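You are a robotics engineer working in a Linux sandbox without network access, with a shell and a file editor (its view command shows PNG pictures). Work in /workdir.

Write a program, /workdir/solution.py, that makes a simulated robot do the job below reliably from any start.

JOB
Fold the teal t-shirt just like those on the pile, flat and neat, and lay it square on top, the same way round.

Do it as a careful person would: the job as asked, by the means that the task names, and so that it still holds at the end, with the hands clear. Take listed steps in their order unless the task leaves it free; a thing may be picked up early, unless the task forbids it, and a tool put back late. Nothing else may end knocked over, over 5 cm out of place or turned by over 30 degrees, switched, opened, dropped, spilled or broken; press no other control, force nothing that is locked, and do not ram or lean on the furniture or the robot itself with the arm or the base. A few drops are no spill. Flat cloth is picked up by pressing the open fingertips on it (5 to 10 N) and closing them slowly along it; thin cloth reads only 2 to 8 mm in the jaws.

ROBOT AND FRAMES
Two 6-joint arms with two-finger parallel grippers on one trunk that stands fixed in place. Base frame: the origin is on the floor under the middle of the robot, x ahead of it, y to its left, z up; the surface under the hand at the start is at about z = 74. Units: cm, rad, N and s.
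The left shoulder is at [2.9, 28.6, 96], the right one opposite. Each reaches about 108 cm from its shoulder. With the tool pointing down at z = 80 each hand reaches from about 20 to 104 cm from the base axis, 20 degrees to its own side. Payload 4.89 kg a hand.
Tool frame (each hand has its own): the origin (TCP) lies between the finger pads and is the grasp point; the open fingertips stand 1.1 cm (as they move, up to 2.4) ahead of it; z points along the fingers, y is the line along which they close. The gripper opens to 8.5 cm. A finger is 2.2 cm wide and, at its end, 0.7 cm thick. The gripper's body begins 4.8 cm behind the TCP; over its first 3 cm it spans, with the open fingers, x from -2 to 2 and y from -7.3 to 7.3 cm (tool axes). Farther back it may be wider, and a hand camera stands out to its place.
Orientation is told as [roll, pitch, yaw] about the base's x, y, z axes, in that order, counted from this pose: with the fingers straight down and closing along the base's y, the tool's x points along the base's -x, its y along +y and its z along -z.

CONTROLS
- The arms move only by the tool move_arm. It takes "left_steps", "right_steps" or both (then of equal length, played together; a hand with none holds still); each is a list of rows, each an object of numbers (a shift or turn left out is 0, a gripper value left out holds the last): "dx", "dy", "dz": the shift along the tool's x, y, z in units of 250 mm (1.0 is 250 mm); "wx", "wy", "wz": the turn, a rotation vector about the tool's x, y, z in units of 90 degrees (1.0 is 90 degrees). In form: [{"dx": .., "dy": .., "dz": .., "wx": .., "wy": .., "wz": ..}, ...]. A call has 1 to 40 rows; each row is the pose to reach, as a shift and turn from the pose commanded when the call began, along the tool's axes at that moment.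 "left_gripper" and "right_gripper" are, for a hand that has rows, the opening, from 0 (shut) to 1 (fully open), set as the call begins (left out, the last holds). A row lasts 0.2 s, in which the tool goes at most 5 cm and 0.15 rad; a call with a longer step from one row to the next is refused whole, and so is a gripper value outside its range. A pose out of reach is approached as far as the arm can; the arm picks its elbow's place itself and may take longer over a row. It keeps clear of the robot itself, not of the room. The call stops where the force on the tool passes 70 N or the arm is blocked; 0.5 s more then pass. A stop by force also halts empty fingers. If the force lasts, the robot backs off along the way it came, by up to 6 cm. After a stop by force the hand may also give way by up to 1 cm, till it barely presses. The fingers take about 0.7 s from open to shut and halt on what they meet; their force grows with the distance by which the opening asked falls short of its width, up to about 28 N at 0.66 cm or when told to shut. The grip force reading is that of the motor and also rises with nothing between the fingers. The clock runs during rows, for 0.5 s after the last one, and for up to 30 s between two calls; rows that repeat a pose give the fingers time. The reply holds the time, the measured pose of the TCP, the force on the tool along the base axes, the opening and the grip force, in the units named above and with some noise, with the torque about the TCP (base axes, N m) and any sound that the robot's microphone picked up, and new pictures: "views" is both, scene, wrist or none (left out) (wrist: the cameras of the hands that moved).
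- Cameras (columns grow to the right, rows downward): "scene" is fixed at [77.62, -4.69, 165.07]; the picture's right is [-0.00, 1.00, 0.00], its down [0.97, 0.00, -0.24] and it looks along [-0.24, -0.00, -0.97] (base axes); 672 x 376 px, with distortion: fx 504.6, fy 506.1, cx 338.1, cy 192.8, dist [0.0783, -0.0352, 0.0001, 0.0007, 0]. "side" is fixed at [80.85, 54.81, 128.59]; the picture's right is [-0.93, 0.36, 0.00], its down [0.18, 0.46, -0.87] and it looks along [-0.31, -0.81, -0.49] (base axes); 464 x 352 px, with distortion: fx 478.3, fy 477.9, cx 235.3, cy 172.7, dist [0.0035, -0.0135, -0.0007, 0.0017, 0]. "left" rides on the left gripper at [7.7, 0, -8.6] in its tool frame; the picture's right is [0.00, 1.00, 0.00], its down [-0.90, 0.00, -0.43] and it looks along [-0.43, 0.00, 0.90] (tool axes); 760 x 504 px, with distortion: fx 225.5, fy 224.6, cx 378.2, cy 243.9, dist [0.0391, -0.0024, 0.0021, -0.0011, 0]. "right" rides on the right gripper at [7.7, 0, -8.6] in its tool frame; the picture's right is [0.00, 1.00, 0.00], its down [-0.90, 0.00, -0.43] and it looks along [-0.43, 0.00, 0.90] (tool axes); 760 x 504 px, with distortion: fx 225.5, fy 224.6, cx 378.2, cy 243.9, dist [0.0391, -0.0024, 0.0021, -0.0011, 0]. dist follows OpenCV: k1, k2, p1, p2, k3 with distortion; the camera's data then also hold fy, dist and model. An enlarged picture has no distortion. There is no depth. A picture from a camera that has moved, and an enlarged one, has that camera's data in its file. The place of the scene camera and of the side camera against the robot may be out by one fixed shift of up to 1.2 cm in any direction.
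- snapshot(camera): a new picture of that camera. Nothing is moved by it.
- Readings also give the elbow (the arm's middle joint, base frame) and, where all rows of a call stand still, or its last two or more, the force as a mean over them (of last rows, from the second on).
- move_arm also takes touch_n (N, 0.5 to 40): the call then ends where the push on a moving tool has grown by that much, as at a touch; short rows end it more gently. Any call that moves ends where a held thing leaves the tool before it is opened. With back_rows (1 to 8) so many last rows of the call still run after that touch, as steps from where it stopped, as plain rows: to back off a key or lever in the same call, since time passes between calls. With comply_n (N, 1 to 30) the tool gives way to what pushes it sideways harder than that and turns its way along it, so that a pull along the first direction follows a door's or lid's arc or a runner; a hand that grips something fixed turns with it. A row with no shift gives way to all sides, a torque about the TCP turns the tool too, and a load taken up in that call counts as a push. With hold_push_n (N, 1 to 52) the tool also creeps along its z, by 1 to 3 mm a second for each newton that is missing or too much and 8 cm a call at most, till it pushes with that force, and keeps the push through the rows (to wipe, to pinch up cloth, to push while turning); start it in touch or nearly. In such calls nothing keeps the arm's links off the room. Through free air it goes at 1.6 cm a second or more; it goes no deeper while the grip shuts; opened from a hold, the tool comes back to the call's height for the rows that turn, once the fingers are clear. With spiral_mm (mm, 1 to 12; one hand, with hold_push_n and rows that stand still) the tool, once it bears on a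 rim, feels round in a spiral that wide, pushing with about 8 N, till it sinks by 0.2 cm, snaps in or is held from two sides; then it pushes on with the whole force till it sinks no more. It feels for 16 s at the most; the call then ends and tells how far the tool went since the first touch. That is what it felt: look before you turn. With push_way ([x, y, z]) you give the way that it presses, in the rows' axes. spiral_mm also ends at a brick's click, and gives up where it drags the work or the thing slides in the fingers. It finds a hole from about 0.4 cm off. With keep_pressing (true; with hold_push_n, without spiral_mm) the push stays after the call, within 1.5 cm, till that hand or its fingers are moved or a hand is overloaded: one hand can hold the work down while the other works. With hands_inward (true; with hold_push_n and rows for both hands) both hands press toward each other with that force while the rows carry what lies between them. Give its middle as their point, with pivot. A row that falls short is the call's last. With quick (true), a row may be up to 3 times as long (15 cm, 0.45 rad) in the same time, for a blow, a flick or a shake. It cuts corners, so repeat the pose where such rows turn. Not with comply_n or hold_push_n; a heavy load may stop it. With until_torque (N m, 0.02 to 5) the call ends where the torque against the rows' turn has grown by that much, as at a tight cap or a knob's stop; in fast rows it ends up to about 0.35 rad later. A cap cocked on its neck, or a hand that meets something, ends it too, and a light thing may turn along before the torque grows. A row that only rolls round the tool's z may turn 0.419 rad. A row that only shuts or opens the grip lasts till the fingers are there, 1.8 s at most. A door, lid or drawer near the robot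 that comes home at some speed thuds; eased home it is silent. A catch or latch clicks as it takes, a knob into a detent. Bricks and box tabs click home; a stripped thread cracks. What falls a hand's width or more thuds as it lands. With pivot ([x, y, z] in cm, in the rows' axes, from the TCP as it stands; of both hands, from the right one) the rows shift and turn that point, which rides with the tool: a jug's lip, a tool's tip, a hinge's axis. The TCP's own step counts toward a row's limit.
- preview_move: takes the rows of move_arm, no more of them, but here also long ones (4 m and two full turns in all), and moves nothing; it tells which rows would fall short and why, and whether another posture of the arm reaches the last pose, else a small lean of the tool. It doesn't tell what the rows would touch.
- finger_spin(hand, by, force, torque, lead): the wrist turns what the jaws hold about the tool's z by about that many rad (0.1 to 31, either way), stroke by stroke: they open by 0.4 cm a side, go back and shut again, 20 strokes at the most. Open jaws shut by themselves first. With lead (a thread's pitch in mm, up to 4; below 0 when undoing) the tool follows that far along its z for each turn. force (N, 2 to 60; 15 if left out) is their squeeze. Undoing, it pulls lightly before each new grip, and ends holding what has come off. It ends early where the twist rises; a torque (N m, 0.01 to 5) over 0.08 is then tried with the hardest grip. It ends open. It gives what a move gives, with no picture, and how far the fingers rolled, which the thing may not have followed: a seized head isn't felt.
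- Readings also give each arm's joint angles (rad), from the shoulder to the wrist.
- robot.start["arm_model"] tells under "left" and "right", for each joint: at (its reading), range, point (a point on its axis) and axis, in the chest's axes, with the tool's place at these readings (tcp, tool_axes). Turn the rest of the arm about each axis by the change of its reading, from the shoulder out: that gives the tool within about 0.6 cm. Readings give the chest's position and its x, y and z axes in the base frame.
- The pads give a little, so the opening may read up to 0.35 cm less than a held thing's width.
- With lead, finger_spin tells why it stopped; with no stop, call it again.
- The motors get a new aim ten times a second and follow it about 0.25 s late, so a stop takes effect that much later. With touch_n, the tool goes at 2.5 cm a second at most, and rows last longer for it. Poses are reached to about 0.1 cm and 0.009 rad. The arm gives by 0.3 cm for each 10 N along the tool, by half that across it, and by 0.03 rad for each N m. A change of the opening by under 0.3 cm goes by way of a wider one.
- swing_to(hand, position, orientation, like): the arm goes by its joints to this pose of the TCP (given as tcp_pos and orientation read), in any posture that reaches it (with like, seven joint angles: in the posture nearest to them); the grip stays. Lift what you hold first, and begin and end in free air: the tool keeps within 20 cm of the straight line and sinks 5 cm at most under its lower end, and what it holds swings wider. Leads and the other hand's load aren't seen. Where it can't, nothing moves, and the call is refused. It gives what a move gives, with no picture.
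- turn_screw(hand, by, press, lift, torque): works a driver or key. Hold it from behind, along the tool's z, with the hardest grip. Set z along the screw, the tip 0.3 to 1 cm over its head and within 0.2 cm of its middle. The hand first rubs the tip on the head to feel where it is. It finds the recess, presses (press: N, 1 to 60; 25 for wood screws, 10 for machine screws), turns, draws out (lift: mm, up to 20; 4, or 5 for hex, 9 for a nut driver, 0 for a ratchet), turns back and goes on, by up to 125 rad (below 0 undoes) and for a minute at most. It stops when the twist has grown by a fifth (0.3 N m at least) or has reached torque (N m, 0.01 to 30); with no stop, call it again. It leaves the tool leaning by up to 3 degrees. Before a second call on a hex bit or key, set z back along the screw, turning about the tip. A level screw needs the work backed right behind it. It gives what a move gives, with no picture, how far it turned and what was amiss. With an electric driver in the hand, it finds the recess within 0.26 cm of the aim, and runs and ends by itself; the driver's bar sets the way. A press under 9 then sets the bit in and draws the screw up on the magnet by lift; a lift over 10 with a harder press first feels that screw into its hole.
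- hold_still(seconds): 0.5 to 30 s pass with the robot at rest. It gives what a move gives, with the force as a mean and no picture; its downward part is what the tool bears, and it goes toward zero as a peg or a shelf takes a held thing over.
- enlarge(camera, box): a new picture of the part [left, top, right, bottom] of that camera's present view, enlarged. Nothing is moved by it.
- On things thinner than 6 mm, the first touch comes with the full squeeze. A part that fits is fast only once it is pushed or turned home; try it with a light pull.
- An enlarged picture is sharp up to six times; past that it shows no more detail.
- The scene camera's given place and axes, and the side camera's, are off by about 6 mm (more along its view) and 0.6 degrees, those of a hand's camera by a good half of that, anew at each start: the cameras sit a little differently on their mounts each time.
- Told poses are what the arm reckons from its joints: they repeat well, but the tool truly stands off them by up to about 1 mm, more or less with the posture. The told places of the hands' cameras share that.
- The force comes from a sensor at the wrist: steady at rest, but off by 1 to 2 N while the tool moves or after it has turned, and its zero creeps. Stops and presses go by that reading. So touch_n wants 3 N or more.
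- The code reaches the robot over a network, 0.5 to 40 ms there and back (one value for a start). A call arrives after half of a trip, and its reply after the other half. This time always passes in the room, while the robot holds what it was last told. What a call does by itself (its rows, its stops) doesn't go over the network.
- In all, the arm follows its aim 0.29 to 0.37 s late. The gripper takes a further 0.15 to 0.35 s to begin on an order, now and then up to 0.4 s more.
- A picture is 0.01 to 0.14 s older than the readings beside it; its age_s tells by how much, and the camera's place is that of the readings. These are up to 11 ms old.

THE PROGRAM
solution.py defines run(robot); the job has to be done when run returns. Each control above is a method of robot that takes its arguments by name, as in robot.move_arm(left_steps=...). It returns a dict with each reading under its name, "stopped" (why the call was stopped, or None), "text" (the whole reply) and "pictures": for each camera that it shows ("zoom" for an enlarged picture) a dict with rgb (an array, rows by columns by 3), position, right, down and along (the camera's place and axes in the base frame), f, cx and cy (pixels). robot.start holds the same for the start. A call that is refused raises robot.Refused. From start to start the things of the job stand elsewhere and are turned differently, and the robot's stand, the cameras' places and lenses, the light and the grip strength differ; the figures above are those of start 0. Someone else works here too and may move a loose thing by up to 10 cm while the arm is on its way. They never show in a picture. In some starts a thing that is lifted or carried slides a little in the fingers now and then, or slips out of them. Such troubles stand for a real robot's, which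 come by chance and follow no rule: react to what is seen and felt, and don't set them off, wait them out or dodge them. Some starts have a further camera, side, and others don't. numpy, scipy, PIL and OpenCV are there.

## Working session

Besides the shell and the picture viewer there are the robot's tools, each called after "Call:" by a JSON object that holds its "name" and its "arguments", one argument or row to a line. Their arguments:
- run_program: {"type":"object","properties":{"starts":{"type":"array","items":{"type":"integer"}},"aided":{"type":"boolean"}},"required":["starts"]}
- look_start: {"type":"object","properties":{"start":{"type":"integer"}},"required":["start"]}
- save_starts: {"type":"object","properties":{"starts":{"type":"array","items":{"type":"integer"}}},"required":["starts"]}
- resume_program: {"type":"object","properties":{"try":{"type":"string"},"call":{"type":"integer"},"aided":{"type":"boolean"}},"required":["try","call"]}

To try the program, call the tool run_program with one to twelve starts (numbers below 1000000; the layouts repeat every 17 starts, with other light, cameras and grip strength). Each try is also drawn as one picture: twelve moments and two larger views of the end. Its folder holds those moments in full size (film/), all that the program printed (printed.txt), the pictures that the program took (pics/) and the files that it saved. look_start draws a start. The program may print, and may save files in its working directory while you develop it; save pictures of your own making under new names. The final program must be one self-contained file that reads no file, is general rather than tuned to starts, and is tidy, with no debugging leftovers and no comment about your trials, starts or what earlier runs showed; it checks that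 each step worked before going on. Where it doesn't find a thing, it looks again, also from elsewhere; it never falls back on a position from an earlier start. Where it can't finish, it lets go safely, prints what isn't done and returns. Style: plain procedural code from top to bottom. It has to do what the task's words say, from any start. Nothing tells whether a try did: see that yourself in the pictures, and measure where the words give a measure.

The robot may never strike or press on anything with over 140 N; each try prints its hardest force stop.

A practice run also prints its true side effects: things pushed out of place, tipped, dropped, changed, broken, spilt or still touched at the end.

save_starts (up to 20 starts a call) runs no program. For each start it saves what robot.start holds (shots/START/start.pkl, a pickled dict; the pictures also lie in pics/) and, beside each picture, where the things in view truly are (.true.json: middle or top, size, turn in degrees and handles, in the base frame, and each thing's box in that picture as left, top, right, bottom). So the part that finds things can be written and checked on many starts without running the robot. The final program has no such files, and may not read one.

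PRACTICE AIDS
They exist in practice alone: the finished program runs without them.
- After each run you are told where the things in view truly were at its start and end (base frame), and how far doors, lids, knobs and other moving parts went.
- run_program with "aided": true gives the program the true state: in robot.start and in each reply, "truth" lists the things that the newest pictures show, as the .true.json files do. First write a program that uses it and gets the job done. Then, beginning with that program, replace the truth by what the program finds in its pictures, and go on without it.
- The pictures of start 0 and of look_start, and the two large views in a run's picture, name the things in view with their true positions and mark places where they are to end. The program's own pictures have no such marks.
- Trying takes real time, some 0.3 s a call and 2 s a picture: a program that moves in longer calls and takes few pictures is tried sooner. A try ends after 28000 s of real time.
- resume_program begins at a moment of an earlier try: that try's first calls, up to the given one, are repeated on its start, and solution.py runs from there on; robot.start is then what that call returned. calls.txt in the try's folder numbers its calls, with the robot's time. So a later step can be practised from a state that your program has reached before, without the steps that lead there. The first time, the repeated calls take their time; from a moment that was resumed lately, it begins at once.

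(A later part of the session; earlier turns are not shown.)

```bash
cd /workdir && sed -n 730,1022p final.py
```

```text
        radius = (crease - start) @ inward
        ways[hand] = []
        for part in np.arange(1, 9) / 8:
            along = radius * ((1 - np.cos(np.pi * part)) / 2 + part)
            height = 0.8 * radius * np.sin(np.pi * part) + end_height * np.sqrt(part)
            ways[hand].append(tip_at(start + along * inward, height, yaw, -0.5 * part * inward))
    carry(robot, ways, 3)
    let_go(robot, grips, 3)
    return True


def fold_side(robot, shirt, frame, hand):
    """Fold one side and its sleeve onto the back; returns the new patch and frame, or None."""
    side = SIDE[hand]
    crease = pile['width'] / 2 - 0.25
    for _ in range(3):
        yaw = jaw_yaw(frame[1])
        sleeve, corner = outermost(shirt, frame, side, 0.25, 26, 35), outermost(shirt, frame, side, -0.5, 1.5, 4)
        staying = shirt['outline'][side * to_frame(frame, shirt['outline'])[0] < 6]
        grips = {hand: (sleeve, yaw, to_table(frame, side * crease, 0), 1.8),
                 OTHER[hand]: (corner, yaw, to_table(frame, side * (crease - 0.25 * (1 - side)), 0), 1.0)}
        turned = fold_over(robot, grips, -side * frame[1], 3.0)
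        shirt = find_shirt(overview(robot), 0.6)
        if shirt is None:
            return None
        frame = follow(frame, staying, shirt)
        if turned:
            break
    reach = side_reach(shirt, frame, np.arange(2, 38, 2))[side < 0]
    return (shirt, frame) if max(reach.max() - crease, crease - reach[6:].min()) < 1.8 else None


def fold_hem_up(robot, shirt, frame):
    """Fold the strip in two, hem onto the shoulders; returns its frame, or None."""
    for _ in range(3):
        across, up = to_frame(frame, shirt['outline'])
        crease = to_table(frame, 0, SHIRT_LENGTH - pile['length'] - 0.3)
        left, right = side_reach(shirt, frame, [2.5])
        half = max((left[0] + right[0]) / 2 - 2, 6.5)
        grips = {}
        for hand, side in SIDE.items():
            out = (left[0] - right[0]) / 2 + side * half
            edge = np.min(up[abs(across - out) < 1], initial=2.0)
            grips[hand] = to_table(frame, out, edge + 0.9), jaw_yaw(frame[2], -side * QUARTER), crease, 2.4
        if fold_over(robot, grips, frame[2], 3.5):
            return frame
        outline = shirt['outline']
        shirt = find_shirt(overview(robot), 0.6)
        if shirt is None:
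            return None
        frame = follow(frame, outline, shirt)
    return None


def fold(robot, shirt, frame):
    """Smooth the spread shirt and fold it; returns the frame that it was folded in, or None."""
    flat = shirt, frame
    for _ in range(2):
        for smoothing in (draw_out_sleeves, draw_out_hem):
            smoothing(robot, *flat)
            flat = look_flat(robot)
            if not flat:
                return None
        if find_collar(*flat) is not None:
            break
    for hand in SIDE:
        flat = fold_side(robot, *flat, hand)
        if not flat:
            return None
    return fold_hem_up(robot, *flat)


def measure_packet(robot, frame):
    """The frame at the middle of the folded edge, the width and the length of a well folded shirt, or None."""
    packet = find_shirt(overview(robot), 1.2)
    if packet is None:
        return None
    across, up = to_frame(frame, packet['outline'])
    if abs(np.ptp(up) - pile['length']) > 2 or abs(np.ptp(across) - pile['width']) > 2.5:
        return None
    beside_fold = across[up < up.min() + 4]
    seen = (beside_fold.max() + beside_fold.min()) / 2
    middle = seen if abs(seen) > 1 else 0.0
    edge = np.median(up[(abs(across - middle) < 7) & (up < up.min() + 4)])
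    return (to_table(frame, middle, edge), frame[1], frame[2]), np.ptp(beside_fold), up.max() - edge


# ---------------------------------------------------------------- laying it on the pile

def slide_pile(robot, by):
    """Push the pile along its length, with the left hand's open fingers against its lowest shirt."""
    frame = pile['frame']
    way = np.sign(by)
    start = -way * (pile['length'] / 2 + 1)

    def pushing(up, height):
        lean = (0.3 if way > 0 else 0.05) * frame[2]
        position, axes = tip_at(to_table(frame, 0, up), height, jaw_yaw(frame[1]), lean)
        return position + (FINGERTIP - OPEN_FINGERTIP) * axes[:, 2], axes

    go_above(robot, {'left': pushing(start - 3 * way, 12)})
    move(robot, {'left': [pushing(start - 3 * way, 8)]}, FULL_OPENING)
    move(robot, {'left': [pushing(up, 0.4) for up in (start - 3 * way, start + by, start + by - 2 * way)]}, step=1.5)
    move(robot, {'left': [pushing(start + by - 2 * way, 12)]})
    pile['frame'] = to_table(frame, 0, by), frame[1], frame[2]
    pile['flowers'] = pile['flowers'] + by * frame[2]
    pile['slid'] += by


def right_reach():
    """How far past the pile's centre, toward its collar, the right hand can bring its corner of the packet."""
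    offset = to_table(pile['frame'], CORNER_INSET - pile['width'] / 2, 0) - ARM_BASE['right']
    return np.sqrt(RIGHT_REACH ** 2 - (offset @ pile['frame'][1]) ** 2) - offset @ pile['frame'][2]


def scoop(robot, frame, half):
    """Slide one finger of each hand under a corner of the packet's folded edge and close on it."""
    def lower_fingers(way):
        ways = {}
        for hand, side in SIDE.items():
            inward = np.cos(SLANT) * frame[2] - side * np.sin(SLANT) * frame[1]
            ways[hand] = []
            for short, height, half_opening in way:
                position, axes = tip_at(to_table(frame, side * half, BITE - 0.3 * side) - short * inward, height,
                                        jaw_yaw(inward, QUARTER), 0.75 * inward)
                ways[hand].append((position + axes[:, 1] * np.sign(axes[2, 1]) * (half_opening + 0.7), axes))
        return ways

    go_above(robot, {hand: tip_at(frame[0] + [8, 16 * side], 22, QUARTER + side * SLANT)
                     for hand, side in SIDE.items()})
    move(robot, lower_fingers([(6.5, 9, 2.2)]), 4.4)
    move(robot, lower_fingers([(6, 0.3, 2.2), (4.5, 0, 2.2), (0, 0, 2.2)]), step=2)
    move(robot, lower_fingers([(0, 0, half_opening) for half_opening in (2.2, 2.2, 1.5, 0.8, 0.6, 0.6)]), 0)
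    if all(holds(hand) for hand in SIDE):
        return True
    move(robot, lower_fingers([(0, 0, 2.2), (0, 0, 2.2), (5, 0.5, 2.2)]), 4.4, step=1)
    return False


def packet_ways(middle, forward, half, way):
    """Both hands on the corners of the packet's folded edge. way: (ahead of middle, height, lean) for each point."""
    ways = {}
    for hand, side in SIDE.items():
        ways[hand] = []
        slant = Rotation.from_euler('y', side * SLANT).as_matrix()
        for ahead, height, lean in way:
            axes = tool_axes(jaw_yaw(forward, QUARTER), lean * forward) @ slant
            tip = np.r_[middle + ahead * forward + side * half * left_of(forward), TABLE + height]
            ways[hand].append((tip - FINGERTIP * axes[:, 2], axes))
    return ways


def lay_on_pile(robot, frame, half, length):
    """Hang the packet by its folded edge and lay it on the pile, which turns its front up.

    The collar comes down a little too far out, so that the last pull draws all layers straight.
    """
    top = pile['height']
    hanging = length - BITE
    clear = top + hanging + 3.5
    if not carry(robot, packet_ways(frame[0], -frame[2], half, [(-4, 6, -0.7), (-9, 14, -0.4), (-14, clear, 0)]), 3):
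        return False
    centre, _, forward = pile['frame']
    far, near = min(length / 2 - 1.5, right_reach()), length / 2 - hanging + 0.65
    if not carry(robot, packet_ways(centre, forward, half, [(far - 6, clear, 0.7), (far, clear - 2, 1.1)]), 3.5):
        return False
    for lean in (0.65, 0.5, 0.35):
        way_down = [(far, top + hanging - 1.5, 1.1), (far - 4, top + hanging - 6, 1.05),
                    (near + 2.5, top + 3.6, lean + 0.1), (near, top + 1.9, lean)]
        way_out = [(near - 5, top + 2.2, lean - 0.1), (near - 5, top + 10, 0.2)]
        laying, leaving = packet_ways(centre, forward, half, way_down), packet_ways(centre, forward, half + 2, way_out)
        if within_reach(robot, {hand: laying[hand] + leaving[hand] for hand in SIDE}):
            break
    if not carry(robot, laying, 2.5):
        return False
    let_go(robot, SIDE, 2.5)
    move(robot, leaving)
    park(robot, 'right')
    return True


def look_at_top(robot):
    return find_pile(look_at_pile(robot), pile['height'] + 1)


def straighten(robot):
    """Slide the collar to the pile's middle under the left hand's open fingertips; returns the top as last seen."""
    frame = pile['frame']
    level = pile['height'] - (FINGERTIP - OPEN_FINGERTIP)
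    top = look_at_top(robot)
    for _ in range(2):
        across, up = to_frame(frame, neck_of(top)) if top else (0, 0)
        if not (0.8 < abs(across) < 4.5 and 8 < up < 13):
            break
        start, end = (to_table(frame, place, min(up - 1.3, 9.5)) for place in (across, 0))
        yaw = jaw_yaw(frame[1])
        askew = yaw + across / pile['length']
        go_above(robot, {'left': tip_at(start, level + 13, askew)})
        move(robot, {'left': [tip_at(start, level + 3, askew)]}, FULL_OPENING)
        move(robot, {'left': [tip_at(start, level - 0.7, askew)]}, step=0.3, touch_n=3)
        touched = readings['left_tcp_pos'][2] - FINGERTIP - TABLE
        move(robot, {'left': [tip_at(end, touched, yaw)]}, step=0.4, hold_push_n=4)
        move(robot, {'left': [shifted('left', [0, 0, 5])]})
        top = look_at_top(robot)
    return top


def pat_flat(robot):
    """Press the top of the pile down with the left hand's fingertips, row by row."""
    frame, top = pile['frame'], pile['height']
    yaw = jaw_yaw(frame[1])
    spots = [(to_table(frame, across, up), height)
             for up, height in ((-8.5, 1.1), (-3, 1.5), (2, 1.6)) for across in (-4.5, 4.5)]
    pats = [tip_at(place, top + level, yaw) for place, height in spots for level in (5, height, height, 5)]
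    go_above(robot, {'left': tip_at(spots[0][0], top + 12, yaw)})
    move(robot, {'left': pats}, 4.5, step=2)


def lies_square(top):
    """Whether the pile still has the outline of one folded shirt, with a new print whole and in place on top."""
    if top is None:
        return False
    growth = top['width'] - pile['width'], top['length'] - pile['length']
    return (max(growth) < 3 and top['frame'][2] @ pile['frame'][2] > 0.97
            and abs(to_frame(top['frame'], neck_of(top))[0]) < 2.2
            and 0.4 < top['print tip'] - pile['print tip'] < 4.5 and top['print area'] > 0.85 * pile['print area'])


def push_pile_back(robot):
    if pile.get('slid', 0) < -2.5:
        slide_pile(robot, 0.7 - pile['slid'])


def stack(robot, frame):
    """Put the folded shirt on the pile, which is drawn within reach for that if need be; True if it lies square."""
    if measure_pile(robot) and right_reach() < pile['length'] / 2 - 3:
        slide_pile(robot, right_reach() - pile['length'] / 2 + 1.5)
        measure_pile(robot)
    for _ in range(3):
        packet = measure_packet(robot, frame)
        if packet is None:
            return False
        edge, width, length = packet
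        if scoop(robot, edge, width / 2 - CORNER_INSET):
            break
    else:
        return False
    if not (lay_on_pile(robot, edge, width / 2 - CORNER_INSET - 0.2, length) and lies_square(straighten(robot))):
        return False
    pat_flat(robot)
    push_pile_back(robot)
    return lies_square(look_at_top(robot))


# ---------------------------------------------------------------- the job

def do_job(robot):
    """Returns what is left undone, or None."""
    if not survey(robot):
        return 'the pile was not found, so the shirt is neither folded nor stacked'
    calibrate_cameras(robot)
    for _ in range(4):
        flat = spread(robot)
        if not flat:
            return 'the shirt could not be spread flat, so it is neither folded nor stacked'
        frame = fold(robot, *flat)
        if frame and stack(robot, frame):
            return None
    return 'the shirt does not lie neatly folded on the pile'


def clear_hands(robot):
    """Lower whatever is still held onto the table, leave the pile where it was and take the hands away."""
    holding = [hand for hand in SIDE if holds(hand)]
    if holding:
        move(robot, {hand: [tip_at((45, 12 * SIDE[hand]), height, hand_yaw(hand)) for height in (30, 6)]
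                     for hand in holding})
        let_go(robot, holding)
    go_above(robot, {hand: parked(hand) for hand in SIDE})
    push_pile_back(robot)
    park(robot, 'left')


def run(robot):
    readings.update(robot.start)
    for hand in SIDE:
        aim[hand] = measured_pose(hand)
    try:
        undone = do_job(robot)
    except robot.Refused as refusal:
        undone = f'a move was refused ({refusal}), so the shirt is not on the pile'
    clear_hands(robot)
    print(f'Not done: {undone}.' if undone else 'Done: the shirt lies folded on the pile.')
```

```bash
cd /workdir && cat tmp/printfit3.py; echo ------; cat tmp/printfit4.py; echo -----; cat tmp/judge.py
```

```text
import sys,pickle,numpy as np,cv2
sys.path.insert(0,'/workdir'); sys.path.insert(0,'/workdir/tmp'); import final as F, replay as R
from scipy import ndimage
data=pickle.load(open('/workdir/tmp/printfit.pkl','rb'))
def mask(teal,kind):
    q=[x for x in F.patches(teal) if F.as_folded(x)][0]
    def m(P):
        z=np.zeros(F.MAP_SHAPE,bool); i=np.round((P-F.MAP_CORNER)*4).astype(int); z[i[:,0],i[:,1]]=1; return z
    core=m(q['print'])
    if kind==0: return core
    if kind==1: return ndimage.binary_dilation(core,iterations=4,mask=teal==0)
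    if kind==2: return ndimage.binary_opening(m(q['holes']),iterations=1)
for kind in (0,1,2):
    rows=[]
    for run,s,t,fr,(px,py,yaw),neck in data:
        a=np.radians(yaw+90); up=np.array([np.cos(a),np.sin(a)]); ac=F.left_of(up)
        a0=np.radians(R.P[s%17][2]+90); up0=np.array([np.cos(a0),np.sin(a0)])
        M0,M1=mask(t[0],kind),mask(t[1],kind); P0,P1=F.MAP_XY[M0],F.MAP_XY[M1]
        Z=lambda P,u:(P-P.mean(0))@u+1j*((P-P.mean(0))@F.left_of(u))
        z0,z1=Z(P0,up0),Z(P1,up)
        o0=P0.mean(0)-R.P[s%17][:2]; o1=P1.mean(0)-[px,py]; n=np.array(neck[:2])-[px,py]
        G=ndimage.gaussian_filter(M1.astype(float),1); best=[]
        angs=np.arange(-0.3,0.3,0.005)
        for th in angs:
            w=z0*np.exp(1j*th); Q=P1.mean(0)+w.real[:,None]*up+w.imag[:,None]*ac
            best.append(ndimage.map_coordinates(G,((Q-F.MAP_CORNER)*4).T,order=1).sum())
        rows.append([n@ac,n@up,o1@ac-o0@F.left_of(up0),o1@up-o0@up0,np.angle((z1**3).sum()/(z0**3).sum())/3,angs[np.argmax(best)],np.angle((z1**3).sum())/3,np.angle((z0**3).sum())/3,o0@F.left_of(up0),o0@up0])
    A=np.array(rows); print('kind',kind,'pile print: angle %.3f±%.3f ac %.2f±%.2f up %.2f±%.2f'%(A[:,7].mean(),A[:,7].std(),A[:,8].mean(),A[:,8].std(),A[:,9].mean(),A[:,9].std()))
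    for y,cols in ((0,[2,4]),(0,[2,5]),(0,[2,6]),(1,[3])):
        X=np.c_[A[:,cols],np.ones(len(A))]; b=np.linalg.lstsq(X,A[:,y],rcond=None)[0]; r=A[:,y]-X@b; print('  ',y,cols,b.round(2),A[:,y].std().round(2),'->',r.std().round(2),'max',abs(r).max().round(2))
------
import sys,pickle,numpy as np,cv2
sys.path.insert(0,'/workdir'); sys.path.insert(0,'/workdir/tmp'); import final as F, replay as R
data=pickle.load(open('/workdir/tmp/printfit.pkl','rb')); rows=[]
for run,s,t,fr,(px,py,yaw),neck in data:
    g=lambda teal:[F.as_folded(x) for x in F.patches(teal) if F.as_folded(x)][0]
    F.pile.clear(); F.pile.update(g(t[0]),frame=fr[0]); top=g(t[1])
    a=np.radians(yaw+90); up=np.array([np.cos(a),np.sin(a)]); e=F.neck_of(top)-neck[:2]
    rows.append([e@F.left_of(up),e@up,F.to_frame(fr[1],F.neck_of(top))[0],(np.array(neck[:2])-[px,py])@F.left_of(up)])
    if run>='029': print(run,s,np.round(rows[-1],2))
A=np.array(rows)[24:]; print(A.mean(0).round(2),A.std(0).round(2))
-----
"""Last wrist picture of each try, rectified into the true end frame of the pile."""
import sys,glob,json,numpy as np,cv2
sys.path.insert(0,'/workdir'); import prog
from PIL import Image
run=sys.argv[1]; T=json.load(open(f'/workdir/tmp/end_{run}.json'))
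tiles=[]
for s,(pile,neck) in T.items():
    f=sorted(glob.glob(f'/workdir/runs/{run}_start{s}/pics/*_left.png'))[-1]
    p=json.load(open(f[:-3]+'json')); im=np.array(Image.open(f).convert('RGB'))
    a=np.radians(pile[2]+90); up=np.array([np.cos(a),np.sin(a)]); ac=np.array([-up[1],up[0]]); c=np.array(pile[:2])
    K=13; v,u=np.mgrid[0:34*K,0:30*K]; A=-(u/K-15); U=-(v/K-17)
    P=c+A[...,None]*ac+U[...,None]*up
    col,row=prog.project(p,np.dstack([P,np.full(A.shape,79.0)]))
    r=cv2.remap(im,col,row,cv2.INTER_CUBIC); rf=r.astype(float)
    teal=((rf[...,1]-rf[...,0])/(rf[...,1]+rf[...,0]+12)>0.13)
    from scipy import ndimage
    teal=ndimage.binary_opening(teal,iterations=2)
    n=np.array(neck[:2])-c
    print(s,'neck along %.1f across %.1f z %.1f'%(n@up,n@ac,neck[2]),'| outline near %.1f far %.1f left %.1f right %.1f'%(U[teal].min(),U[teal].max(),A[teal].max(),A[teal].min()))
    for g,cc in ((0,(255,0,0)),(2.5,(0,0,255))):
        cv2.rectangle(r,(int((15-9.45-g)*K),int((17-11.45-g)*K)),(int((15+9.45+g)*K),int((17+11.45+g)*K)),cc,1)
    cv2.putText(r,s,(4,16),0,0.6,(0,0,0),2); tiles.append(r)
while len(tiles)%4: tiles.append(tiles[0]*0)
Image.fromarray(np.vstack([np.hstack(tiles[i:i+4]) for i in range(0,len(tiles),4)])).save('/workdir/tmp/a.png')
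```

```bash
cd /workdir && timeout 500 python3 fake2.py 1 2>&1 | tail -5; python3 tmp/printfit3.py; cmp final.py solution.py && echo same
```

```text
Not done: the shirt could not be spread flat, so it is neither folded nor stacked.
1 208 calls
kind 0 pile print: angle -0.022±0.009 ac -0.07±0.23 up -4.90±0.24
   0 [2, 4] [ 0.9 14.   0.2] 1.07 -> 0.41 max 1.32
   0 [2, 5] [ 0.82 15.2   0.15] 1.07 -> 0.36 max 1.2
   0 [2, 6] [ 0.97 12.32  0.42] 1.07 -> 0.44 max 1.17
   1 [3] [0.74 9.39] 0.93 -> 0.37 max 1.62
kind 1 pile print: angle -0.018±0.007 ac -0.07±0.22 up -5.00±0.24
   0 [2, 4] [ 0.91 14.29  0.24] 1.07 -> 0.42 max 1.33
   0 [2, 5] [ 0.79 15.44  0.17] 1.07 -> 0.33 max 1.18
   0 [2, 6] [ 0.93 13.79  0.47] 1.07 -> 0.42 max 1.19
   1 [3] [0.74 9.39] 0.93 -> 0.38 max 1.65
kind 2 pile print: angle -0.015±0.008 ac nan±nan up nan±nan
 ** On entry to DLASCL parameter number  4 had an illegal value
 ** On entry to DLASCL parameter number  4 had an illegal value
same/workdir/tmp/printfit3.py:19: RuntimeWarning: Mean of empty slice.
  Z=lambda P,u:(P-P.mean(0))@u+1j*((P-P.mean(0))@F.left_of(u))
numpy/_core/_methods.py:136: RuntimeWarning: invalid value encountered in divide
  ret = um.true_divide(
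/workdir/tmp/printfit3.py:21: RuntimeWarning: Mean of empty slice.
  o0=P0.mean(0)-R.P[s%17][:2]; o1=P1.mean(0)-[px,py]; n=np.array(neck[:2])-[px,py]
/workdir/tmp/printfit3.py:27: RuntimeWarning: divide by zero encountered in scalar divide
  rows.append([n@ac,n@up,o1@ac-o0@F.left_of(up0),o1@up-o0@up0,np.angle((z1**3).sum()/(z0**3).sum())/3,angs[np.argmax(best)],np.angle((z1**3).sum())/3,np.angle((z0**3).sum())/3,o0@F.left_of(up0),o0@up0])
Traceback (most recent call last):
  File "/workdir/tmp/printfit3.py", line 30, in <module>
    X=np.c_[A[:,cols],np.ones(len(A))]; b=np.linalg.lstsq(X,A[:,y],rcond=None)[0]; r=A[:,y]-X@b; print('  ',y,cols,b.round(2),A[:,y].std().round(2),'->',r.std().round(2),'max',abs(r).max().round(2))
                                          ~~~~~~~~~~~~~~~^^^^^^^^^^^^^^^^^^^^^
numpy.linalg.LinAlgError: SVD did not converge in Linear Least Squares
```

Call:
{"name": "run_program", "arguments": {
  "starts": [148,149,150,151,152,153,154,155,156,157,158,159]
}}

```text
start 148: the program ran to its end; ended at 222 s after 75 calls; force stops 0; side effects: none; picture: runs/033_start148/film.png
truly, at the start (base frame, cm): teal t-shirt middle [69.3, 0.8, 76.2], its own corners (two of the hem, then the upper outer ends) [[74.4, 1.5, 74.5], [72.6, 0.6, 74.2], [65.5, 6.5, 74.1], [77.7, -7.0, 74.1]], the middle of its top edge [64.5, -3.6, 74.2], 23% lying open; folded teal t-shirt middle [70.5, 28.4, 77.1], turned -73.0 degrees; folded teal t-shirt middle [71.5, 29.5, 75.0], turned -75.0 degrees; shirt basket middle [78.5, -49.3, 77.0], turned -86.0 degrees
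truly, at the end (base frame, cm): teal t-shirt middle [68.9, 28.0, 79.3], its own corners (two of the hem, then the upper outer ends) [[75.6, 36.7, 78.5], [76.6, 26.3, 79.5], [71.3, 29.9, 79.4], [75.2, 24.5, 80.2]], the middle of its top edge [81.0, 30.6, 78.3], 30% lying open; folded teal t-shirt middle [70.5, 28.4, 77.1], turned -73.0 degrees; folded teal t-shirt middle [71.5, 29.5, 75.0], turned -76.0 degrees
Done: the shirt lies folded on the pile.

start 149: the program ran to its end; ended at 213 s after 76 calls; force stops 0; side effects: none; picture: runs/033_start149/film.png
truly, at the start (base frame, cm): teal t-shirt middle [69.3, 5.8, 76.2], its own corners (two of the hem, then the upper outer ends) [[74.4, 6.5, 74.5], [72.6, 5.6, 74.2], [65.5, 11.5, 74.1], [77.7, -2.0, 74.1]], the middle of its top edge [64.5, 1.4, 74.2], 23% lying open; folded teal t-shirt middle [60.9, 33.8, 77.1], turned -105.0 degrees; folded teal t-shirt middle [61.8, 33.8, 75.0], turned -107.0 degrees; shirt basket middle [78.9, -39.3, 77.0], turned -81.0 degrees
truly, at the end (base frame, cm): teal t-shirt middle [59.5, 34.7, 79.2], its own corners (two of the hem, then the upper outer ends) [[68.7, 38.9, 78.5], [66.2, 30.4, 79.5], [63.9, 36.5, 78.7], [62.0, 30.3, 79.5]], the middle of its top edge [71.3, 31.1, 78.3], 31% lying open; folded teal t-shirt middle [60.9, 33.8, 77.1], turned -105.0 degrees; folded teal t-shirt middle [61.8, 33.8, 75.0], turned -107.0 degrees; shirt basket middle [78.9, -39.3, 77.0], turned -81.0 degrees
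Done: the shirt lies folded on the pile.

start 150: the program ran to its end; ended at 250 s after 87 calls; force stops 0; side effects: none; picture: runs/033_start150/film.png
truly, at the start (base frame, cm): teal t-shirt middle [69.3, 5.8, 76.2], its own corners (two of the hem, then the upper outer ends) [[74.4, 6.5, 74.5], [72.6, 5.6, 74.2], [65.5, 11.5, 74.1], [77.7, -2.0, 74.1]], the middle of its top edge [64.5, 1.4, 74.2], 23% lying open; folded teal t-shirt middle [57.2, 50.2, 77.1], turned -90.0 degrees; folded teal t-shirt middle [58.2, 50.5, 75.0], turned -93.0 degrees
truly, at the end (base frame, cm): teal t-shirt middle [55.9, 50.6, 79.3], its own corners (two of the hem, then the upper outer ends) [[63.3, 56.2, 78.4], [62.5, 44.9, 79.8], [58.8, 46.0, 79.3], [61.2, 47.0, 80.3]], the middle of its top edge [68.7, 49.5, 78.4], 31% lying open; folded teal t-shirt middle [57.2, 50.2, 77.1], turned -90.0 degrees; folded teal t-shirt middle [58.2, 50.5, 75.0], turned -93.0 degrees
Done: the shirt lies folded on the pile.

start 151: the program ran to its end; ended at 213 s after 75 calls; force stops 0; side effects: none; picture: runs/033_start151/film.png
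truly, at the start (base frame, cm): teal t-shirt middle [69.3, 5.8, 76.2], its own corners (two of the hem, then the upper outer ends) [[74.4, 6.5, 74.5], [72.6, 5.6, 74.2], [65.5, 11.5, 74.1], [77.7, -2.0, 74.1]], the middle of its top edge [64.5, 1.4, 74.2], 23% lying open; folded teal t-shirt middle [57.3, 48.8, 77.1], turned -100.0 degrees; folded teal t-shirt middle [58.3, 48.5, 75.0], turned -103.0 degrees
truly, at the end (base frame, cm): teal t-shirt middle [55.4, 49.5, 79.4], its own corners (two of the hem, then the upper outer ends) [[63.6, 54.2, 78.5], [61.0, 46.1, 78.6], [57.0, 50.6, 79.4], [59.7, 44.8, 79.8]], the middle of its top edge [68.0, 48.1, 78.3], 31% lying open; folded teal t-shirt middle [57.2, 48.7, 77.1], turned -101.0 degrees; folded teal t-shirt middle [58.2, 48.5, 75.0], turned -103.0 degrees; shirt basket middle [70.7, -39.7, 77.0], turned -75.0 degrees
Done: the shirt lies folded on the pile.

start 152: the program ran to its end; ended at 241 s after 86 calls; force stops 0; side effects: none; picture: runs/033_start152/film.png
truly, at the start (base frame, cm): teal t-shirt middle [69.3, 5.8, 76.2], its own corners (two of the hem, then the upper outer ends) [[74.4, 6.5, 74.5], [72.6, 5.6, 74.2], [65.5, 11.5, 74.1], [77.7, -2.0, 74.1]], the middle of its top edge [64.5, 1.4, 74.2], 23% lying open; folded teal t-shirt middle [71.9, 44.5, 77.1], turned -67.0 degrees; folded teal t-shirt middle [72.6, 45.2, 75.0], turned -69.0 degrees; shirt basket middle [72.7, -38.3, 77.0], turned -72.0 degrees
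truly, at the end (base frame, cm): teal t-shirt middle [69.7, 42.9, 79.3], its own corners (two of the hem, then the upper outer ends) [[74.0, 54.5, 78.4], [77.7, 43.2, 78.9], [71.4, 47.7, 78.7], [75.4, 39.8, 79.6]], the middle of its top edge [80.7, 48.2, 78.3], 30% lying open; folded teal t-shirt middle [71.3, 44.2, 77.1], turned -63.0 degrees; shirt basket middle [72.7, -38.3, 77.0], turned -72.0 degrees; folded teal t-shirt middle [71.9, 44.7, 75.0], turned -66.0 degrees
Done: the shirt lies folded on the pile.

start 153: the program ran to its end; ended at 219 s after 75 calls; force stops 0; side effects: none; picture: runs/033_start153/film.png
truly, at the start (base frame, cm): teal t-shirt middle [74.3, -4.2, 76.2], its own corners (two of the hem, then the upper outer ends) [[79.4, -3.5, 74.5], [77.6, -4.4, 74.2], [70.5, 1.5, 74.1], [82.7, -12.0, 74.1]], the middle of its top edge [69.5, -8.6, 74.2], 23% lying open; shirt basket middle [75.5, -49.2, 77.0], turned -93.0 degrees; folded teal t-shirt middle [74.4, 35.5, 77.1], turned -89.0 degrees; folded teal t-shirt middle [75.4, 35.9, 75.0], turned -91.0 degrees
truly, at the end (base frame, cm): teal t-shirt middle [73.1, 36.5, 79.2], its own corners (two of the hem, then the upper outer ends) [[80.7, 42.5, 79.2], [82.4, 33.4, 79.2], [77.1, 39.7, 78.7], [75.1, 33.5, 79.4]], the middle of its top edge [84.7, 36.5, 78.3], 29% lying open; folded teal t-shirt middle [74.3, 35.4, 77.1], turned -89.0 degrees; folded teal t-shirt middle [75.3, 35.8, 75.0], turned -92.0 degrees; shirt basket middle [75.5, -49.2, 77.0], turned -93.0 degrees
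Done: the shirt lies folded on the pile.

start 154: the program ran to its end; ended at 251 s after 86 calls; force stops 0; side effects: none; picture: runs/033_start154/film.png
truly, at the start (base frame, cm): teal t-shirt middle [69.3, 5.8, 76.2], its own corners (two of the hem, then the upper outer ends) [[74.4, 6.5, 74.5], [72.6, 5.6, 74.2], [65.5, 11.5, 74.1], [77.7, -2.0, 74.1]], the middle of its top edge [64.5, 1.4, 74.2], 23% lying open; folded teal t-shirt middle [80.0, 44.5, 77.1], turned -68.0 degrees; folded teal t-shirt middle [80.8, 45.3, 75.0], turned -71.0 degrees; shirt basket middle [72.2, -39.6, 77.0], turned -80.0 degrees
truly, at the end (base frame, cm): teal t-shirt middle [77.1, 43.7, 79.3], its own corners (two of the hem, then the upper outer ends) [[83.3, 52.5, 78.7], [86.4, 44.7, 78.6], [77.6, 47.9, 79.6], [83.0, 42.0, 79.5]], the middle of its top edge [87.3, 49.3, 78.3], 29% lying open; shirt basket middle [72.2, -39.6, 77.0], turned -80.0 degrees; folded teal t-shirt middle [79.1, 44.6, 77.1], turned -64.0 degrees
Done: the shirt lies folded on the pile.

start 155: the program ran to its end; ended at 222 s after 76 calls; force stops 0; side effects: none; picture: runs/033_start155/film.png
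truly, at the start (base frame, cm): teal t-shirt middle [69.3, 0.8, 76.2], its own corners (two of the hem, then the upper outer ends) [[74.4, 1.5, 74.5], [72.6, 0.6, 74.2], [65.5, 6.5, 74.1], [77.7, -7.0, 74.1]], the middle of its top edge [64.5, -3.6, 74.2], 23% lying open; folded teal t-shirt middle [61.9, 40.0, 77.1], turned -78.0 degrees; folded teal t-shirt middle [63.0, 41.2, 75.0], turned -81.0 degrees
truly, at the end (base frame, cm): teal t-shirt middle [60.1, 40.1, 79.3], its own corners (two of the hem, then the upper outer ends) [[68.3, 46.1, 78.7], [68.3, 38.0, 79.4], [62.5, 43.6, 78.9], [62.7, 37.3, 79.8]], the middle of its top edge [71.9, 42.4, 78.3], 29% lying open; folded teal t-shirt middle [61.9, 40.0, 77.1], turned -78.0 degrees; folded teal t-shirt middle [63.0, 41.2, 75.0], turned -81.0 degrees; shirt basket middle [74.1, -41.8, 77.0], turned -86.0 degrees
Done: the shirt lies folded on the pile.

start 156: the program ran to its end; ended at 226 s after 77 calls; force stops 0; side effects: none; picture: runs/033_start156/film.png
truly, at the start (base frame, cm): teal t-shirt middle [69.3, -4.2, 76.2], its own corners (two of the hem, then the upper outer ends) [[74.4, -3.5, 74.5], [72.6, -4.4, 74.2], [65.5, 1.5, 74.1], [77.7, -12.0, 74.1]], the middle of its top edge [64.5, -8.6, 74.2], 23% lying open; folded teal t-shirt middle [72.1, 29.9, 77.1], turned -121.0 degrees; folded teal t-shirt middle [73.0, 30.2, 75.0], turned -124.0 degrees; shirt basket middle [77.4, -48.0, 77.0], turned -110.0 degrees
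truly, at the end (base frame, cm): teal t-shirt middle [70.4, 31.5, 79.3], its own corners (two of the hem, then the upper outer ends) [[79.5, 32.5, 78.6], [73.0, 25.3, 79.1], [74.2, 30.1, 79.5], [72.3, 25.3, 80.1]], the middle of its top edge [80.8, 24.2, 78.3], 31% lying open; folded teal t-shirt middle [72.1, 29.9, 77.1], turned -121.0 degrees; folded teal t-shirt middle [73.0, 30.2, 75.0], turned -124.0 degrees
Done: the shirt lies folded on the pile.

start 157: the program ran to its end; ended at 241 s after 84 calls; force stops 0; side effects: none; picture: runs/033_start157/film.png
truly, at the start (base frame, cm): teal t-shirt middle [74.3, 5.8, 76.2], its own corners (two of the hem, then the upper outer ends) [[79.4, 6.5, 74.5], [77.6, 5.6, 74.2], [70.5, 11.5, 74.1], [82.7, -2.0, 74.1]], the middle of its top edge [69.5, 1.4, 74.2], 23% lying open; folded teal t-shirt middle [76.2, 45.7, 77.1], turned -98.0 degrees
truly, at the end (base frame, cm): teal t-shirt middle [73.4, 46.1, 79.4], its own corners (two of the hem, then the upper outer ends) [[81.5, 49.7, 79.1], [81.2, 43.2, 79.0], [77.5, 48.7, 78.9], [74.5, 43.7, 79.6]], the middle of its top edge [85.1, 44.9, 78.3], 28% lying open; folded teal t-shirt middle [74.9, 45.9, 77.1], turned -93.0 degrees; folded teal t-shirt middle [75.8, 46.0, 75.0], turned -96.0 degrees
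Done: the shirt lies folded on the pile.

start 158: the program ran to its end; ended at 220 s after 75 calls; force stops 0; side effects: none; picture: runs/033_start158/film.png
truly, at the start (base frame, cm): teal t-shirt middle [69.3, 5.8, 76.2], its own corners (two of the hem, then the upper outer ends) [[74.4, 6.5, 74.5], [72.6, 5.6, 74.2], [65.5, 11.5, 74.1], [77.7, -2.0, 74.1]], the middle of its top edge [64.5, 1.4, 74.2], 23% lying open; folded teal t-shirt middle [68.2, 44.6, 77.1], turned -87.0 degrees; folded teal t-shirt middle [69.3, 45.2, 75.0], turned -89.0 degrees; shirt basket middle [69.6, -44.5, 77.0], turned -92.0 degrees
truly, at the end (base frame, cm): teal t-shirt middle [66.3, 44.9, 79.3], its own corners (two of the hem, then the upper outer ends) [[74.1, 50.4, 78.6], [73.5, 42.6, 79.5], [68.7, 42.5, 79.7], [72.1, 41.4, 79.7]], the middle of its top edge [78.6, 46.3, 78.3], 30% lying open; folded teal t-shirt middle [68.2, 44.6, 77.1], turned -87.0 degrees; folded teal t-shirt middle [69.3, 45.2, 75.0], turned -89.0 degrees; shirt basket middle [69.6, -44.5, 77.0], turned -92.0 degrees
Done: the shirt lies folded on the pile.

start 159: the program ran to its end; ended at 238 s after 86 calls; force stops 0; side effects: none; picture: runs/033_start159/film.png
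truly, at the start (base frame, cm): teal t-shirt middle [69.3, 5.8, 76.2], its own corners (two of the hem, then the upper outer ends) [[74.4, 6.5, 74.5], [72.6, 5.6, 74.2], [65.5, 11.5, 74.1], [77.7, -2.0, 74.1]], the middle of its top edge [64.5, 1.4, 74.2], 23% lying open; folded teal t-shirt middle [63.2, 35.1, 77.1], turned -81.0 degrees; folded teal t-shirt middle [64.3, 36.3, 75.0], turned -83.0 degrees; shirt basket middle [74.6, -36.7, 77.0], turned -66.0 degrees
truly, at the end (base frame, cm): teal t-shirt middle [61.0, 35.4, 79.4], its own corners (two of the hem, then the upper outer ends) [[68.8, 43.1, 79.1], [69.2, 33.9, 78.7], [62.5, 33.1, 78.9], [66.2, 31.3, 79.8]], the middle of its top edge [72.8, 37.5, 78.3], 29% lying open; folded teal t-shirt middle [63.1, 35.1, 77.1], turned -81.0 degrees; folded teal t-shirt middle [64.3, 36.3, 75.0], turned -83.0 degrees; shirt basket middle [74.6, -36.7, 77.0], turned -66.0 degrees
Done: the shirt lies folded on the pile.
```

```bash
cd /workdir && cmp final.py solution.py && echo same; cp final.py old/final_033.py; cat > tmp/end_033.json <<'E'
{"148":[[70.5,28.4,-73],[81.0,30.6,78.3]],
"149":[[60.9,33.8,-105],[71.3,31.1,78.3]],
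"150":[[57.2,50.2,-90],[68.7,49.5,78.4]],
"151":[[57.2,48.7,-101],[68.0,48.1,78.3]],
"152":[[71.3,44.2,-63],[80.7,48.2,78.3]],
"153":[[74.3,35.4,-89],[84.7,36.5,78.3]],
"154":[[79.1,44.6,-64],[87.3,49.3,78.3]],
"155":[[61.9,40.0,-78],[71.9,42.4,78.3]],
"156":[[72.1,29.9,-121],[80.8,24.2,78.3]],
"157":[[74.9,45.9,-93],[85.1,44.9,78.3]],
"158":[[68.2,44.6,-87],[78.6,46.3,78.3]],
"159":[[63.1,35.1,-81],[72.8,37.5,78.3]]}
E
python3 tmp/judge.py 033; ls runs/033_start148 runs/033_start148/film
```

```text
same
148 neck along 10.7 across -1.0 z 78.3 | outline near -12.1 far 11.8 left 10.3 right -10.2
149 neck along 10.7 across 0.1 z 78.3 | outline near -11.4 far 12.5 left 10.2 right -9.7
150 neck along 11.5 across -0.7 z 78.4 | outline near -12.4 far 12.5 left 10.7 right -9.5
151 neck along 10.7 across 1.5 z 78.3 | outline near -12.3 far 12.2 left 10.5 right -9.3
152 neck along 10.2 across -0.7 z 78.3 | outline near -12.5 far 11.1 left 9.3 right -11.2
153 neck along 10.4 across 0.9 z 78.3 | outline near -11.8 far 11.9 left 10.8 right -9.0
154 neck along 9.4 across 0.6 z 78.3 | outline near -12.2 far 10.6 left 9.7 right -9.8
155 neck along 10.3 across 0.3 z 78.3 | outline near -12.2 far 11.2 left 10.0 right -9.5
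156 neck along 10.4 across -0.4 z 78.3 | outline near -13.5 far 11.1 left 10.2 right -10.1
157 neck along 10.2 across -0.5 z 78.3 | outline near -11.9 far 10.8 left 9.3 right -10.1
158 neck along 10.5 across 1.2 z 78.3 | outline near -13.2 far 11.6 left 10.8 right -9.1
159 neck along 10.0 across 0.9 z 78.3 | outline near -12.5 far 11.4 left 10.3 right -8.8
runs/033_start148:
calls.txt
film
film.png
pics
printed.txt
solution.py

runs/033_start148/film:
00_0s.png
01_11s.png
02_30s.png
03_42s.png
04_66s.png
05_82s.png
06_101s.png
07_115s.png
08_144s.png
09_165s.png
10_195s.png
11_222s.png
```

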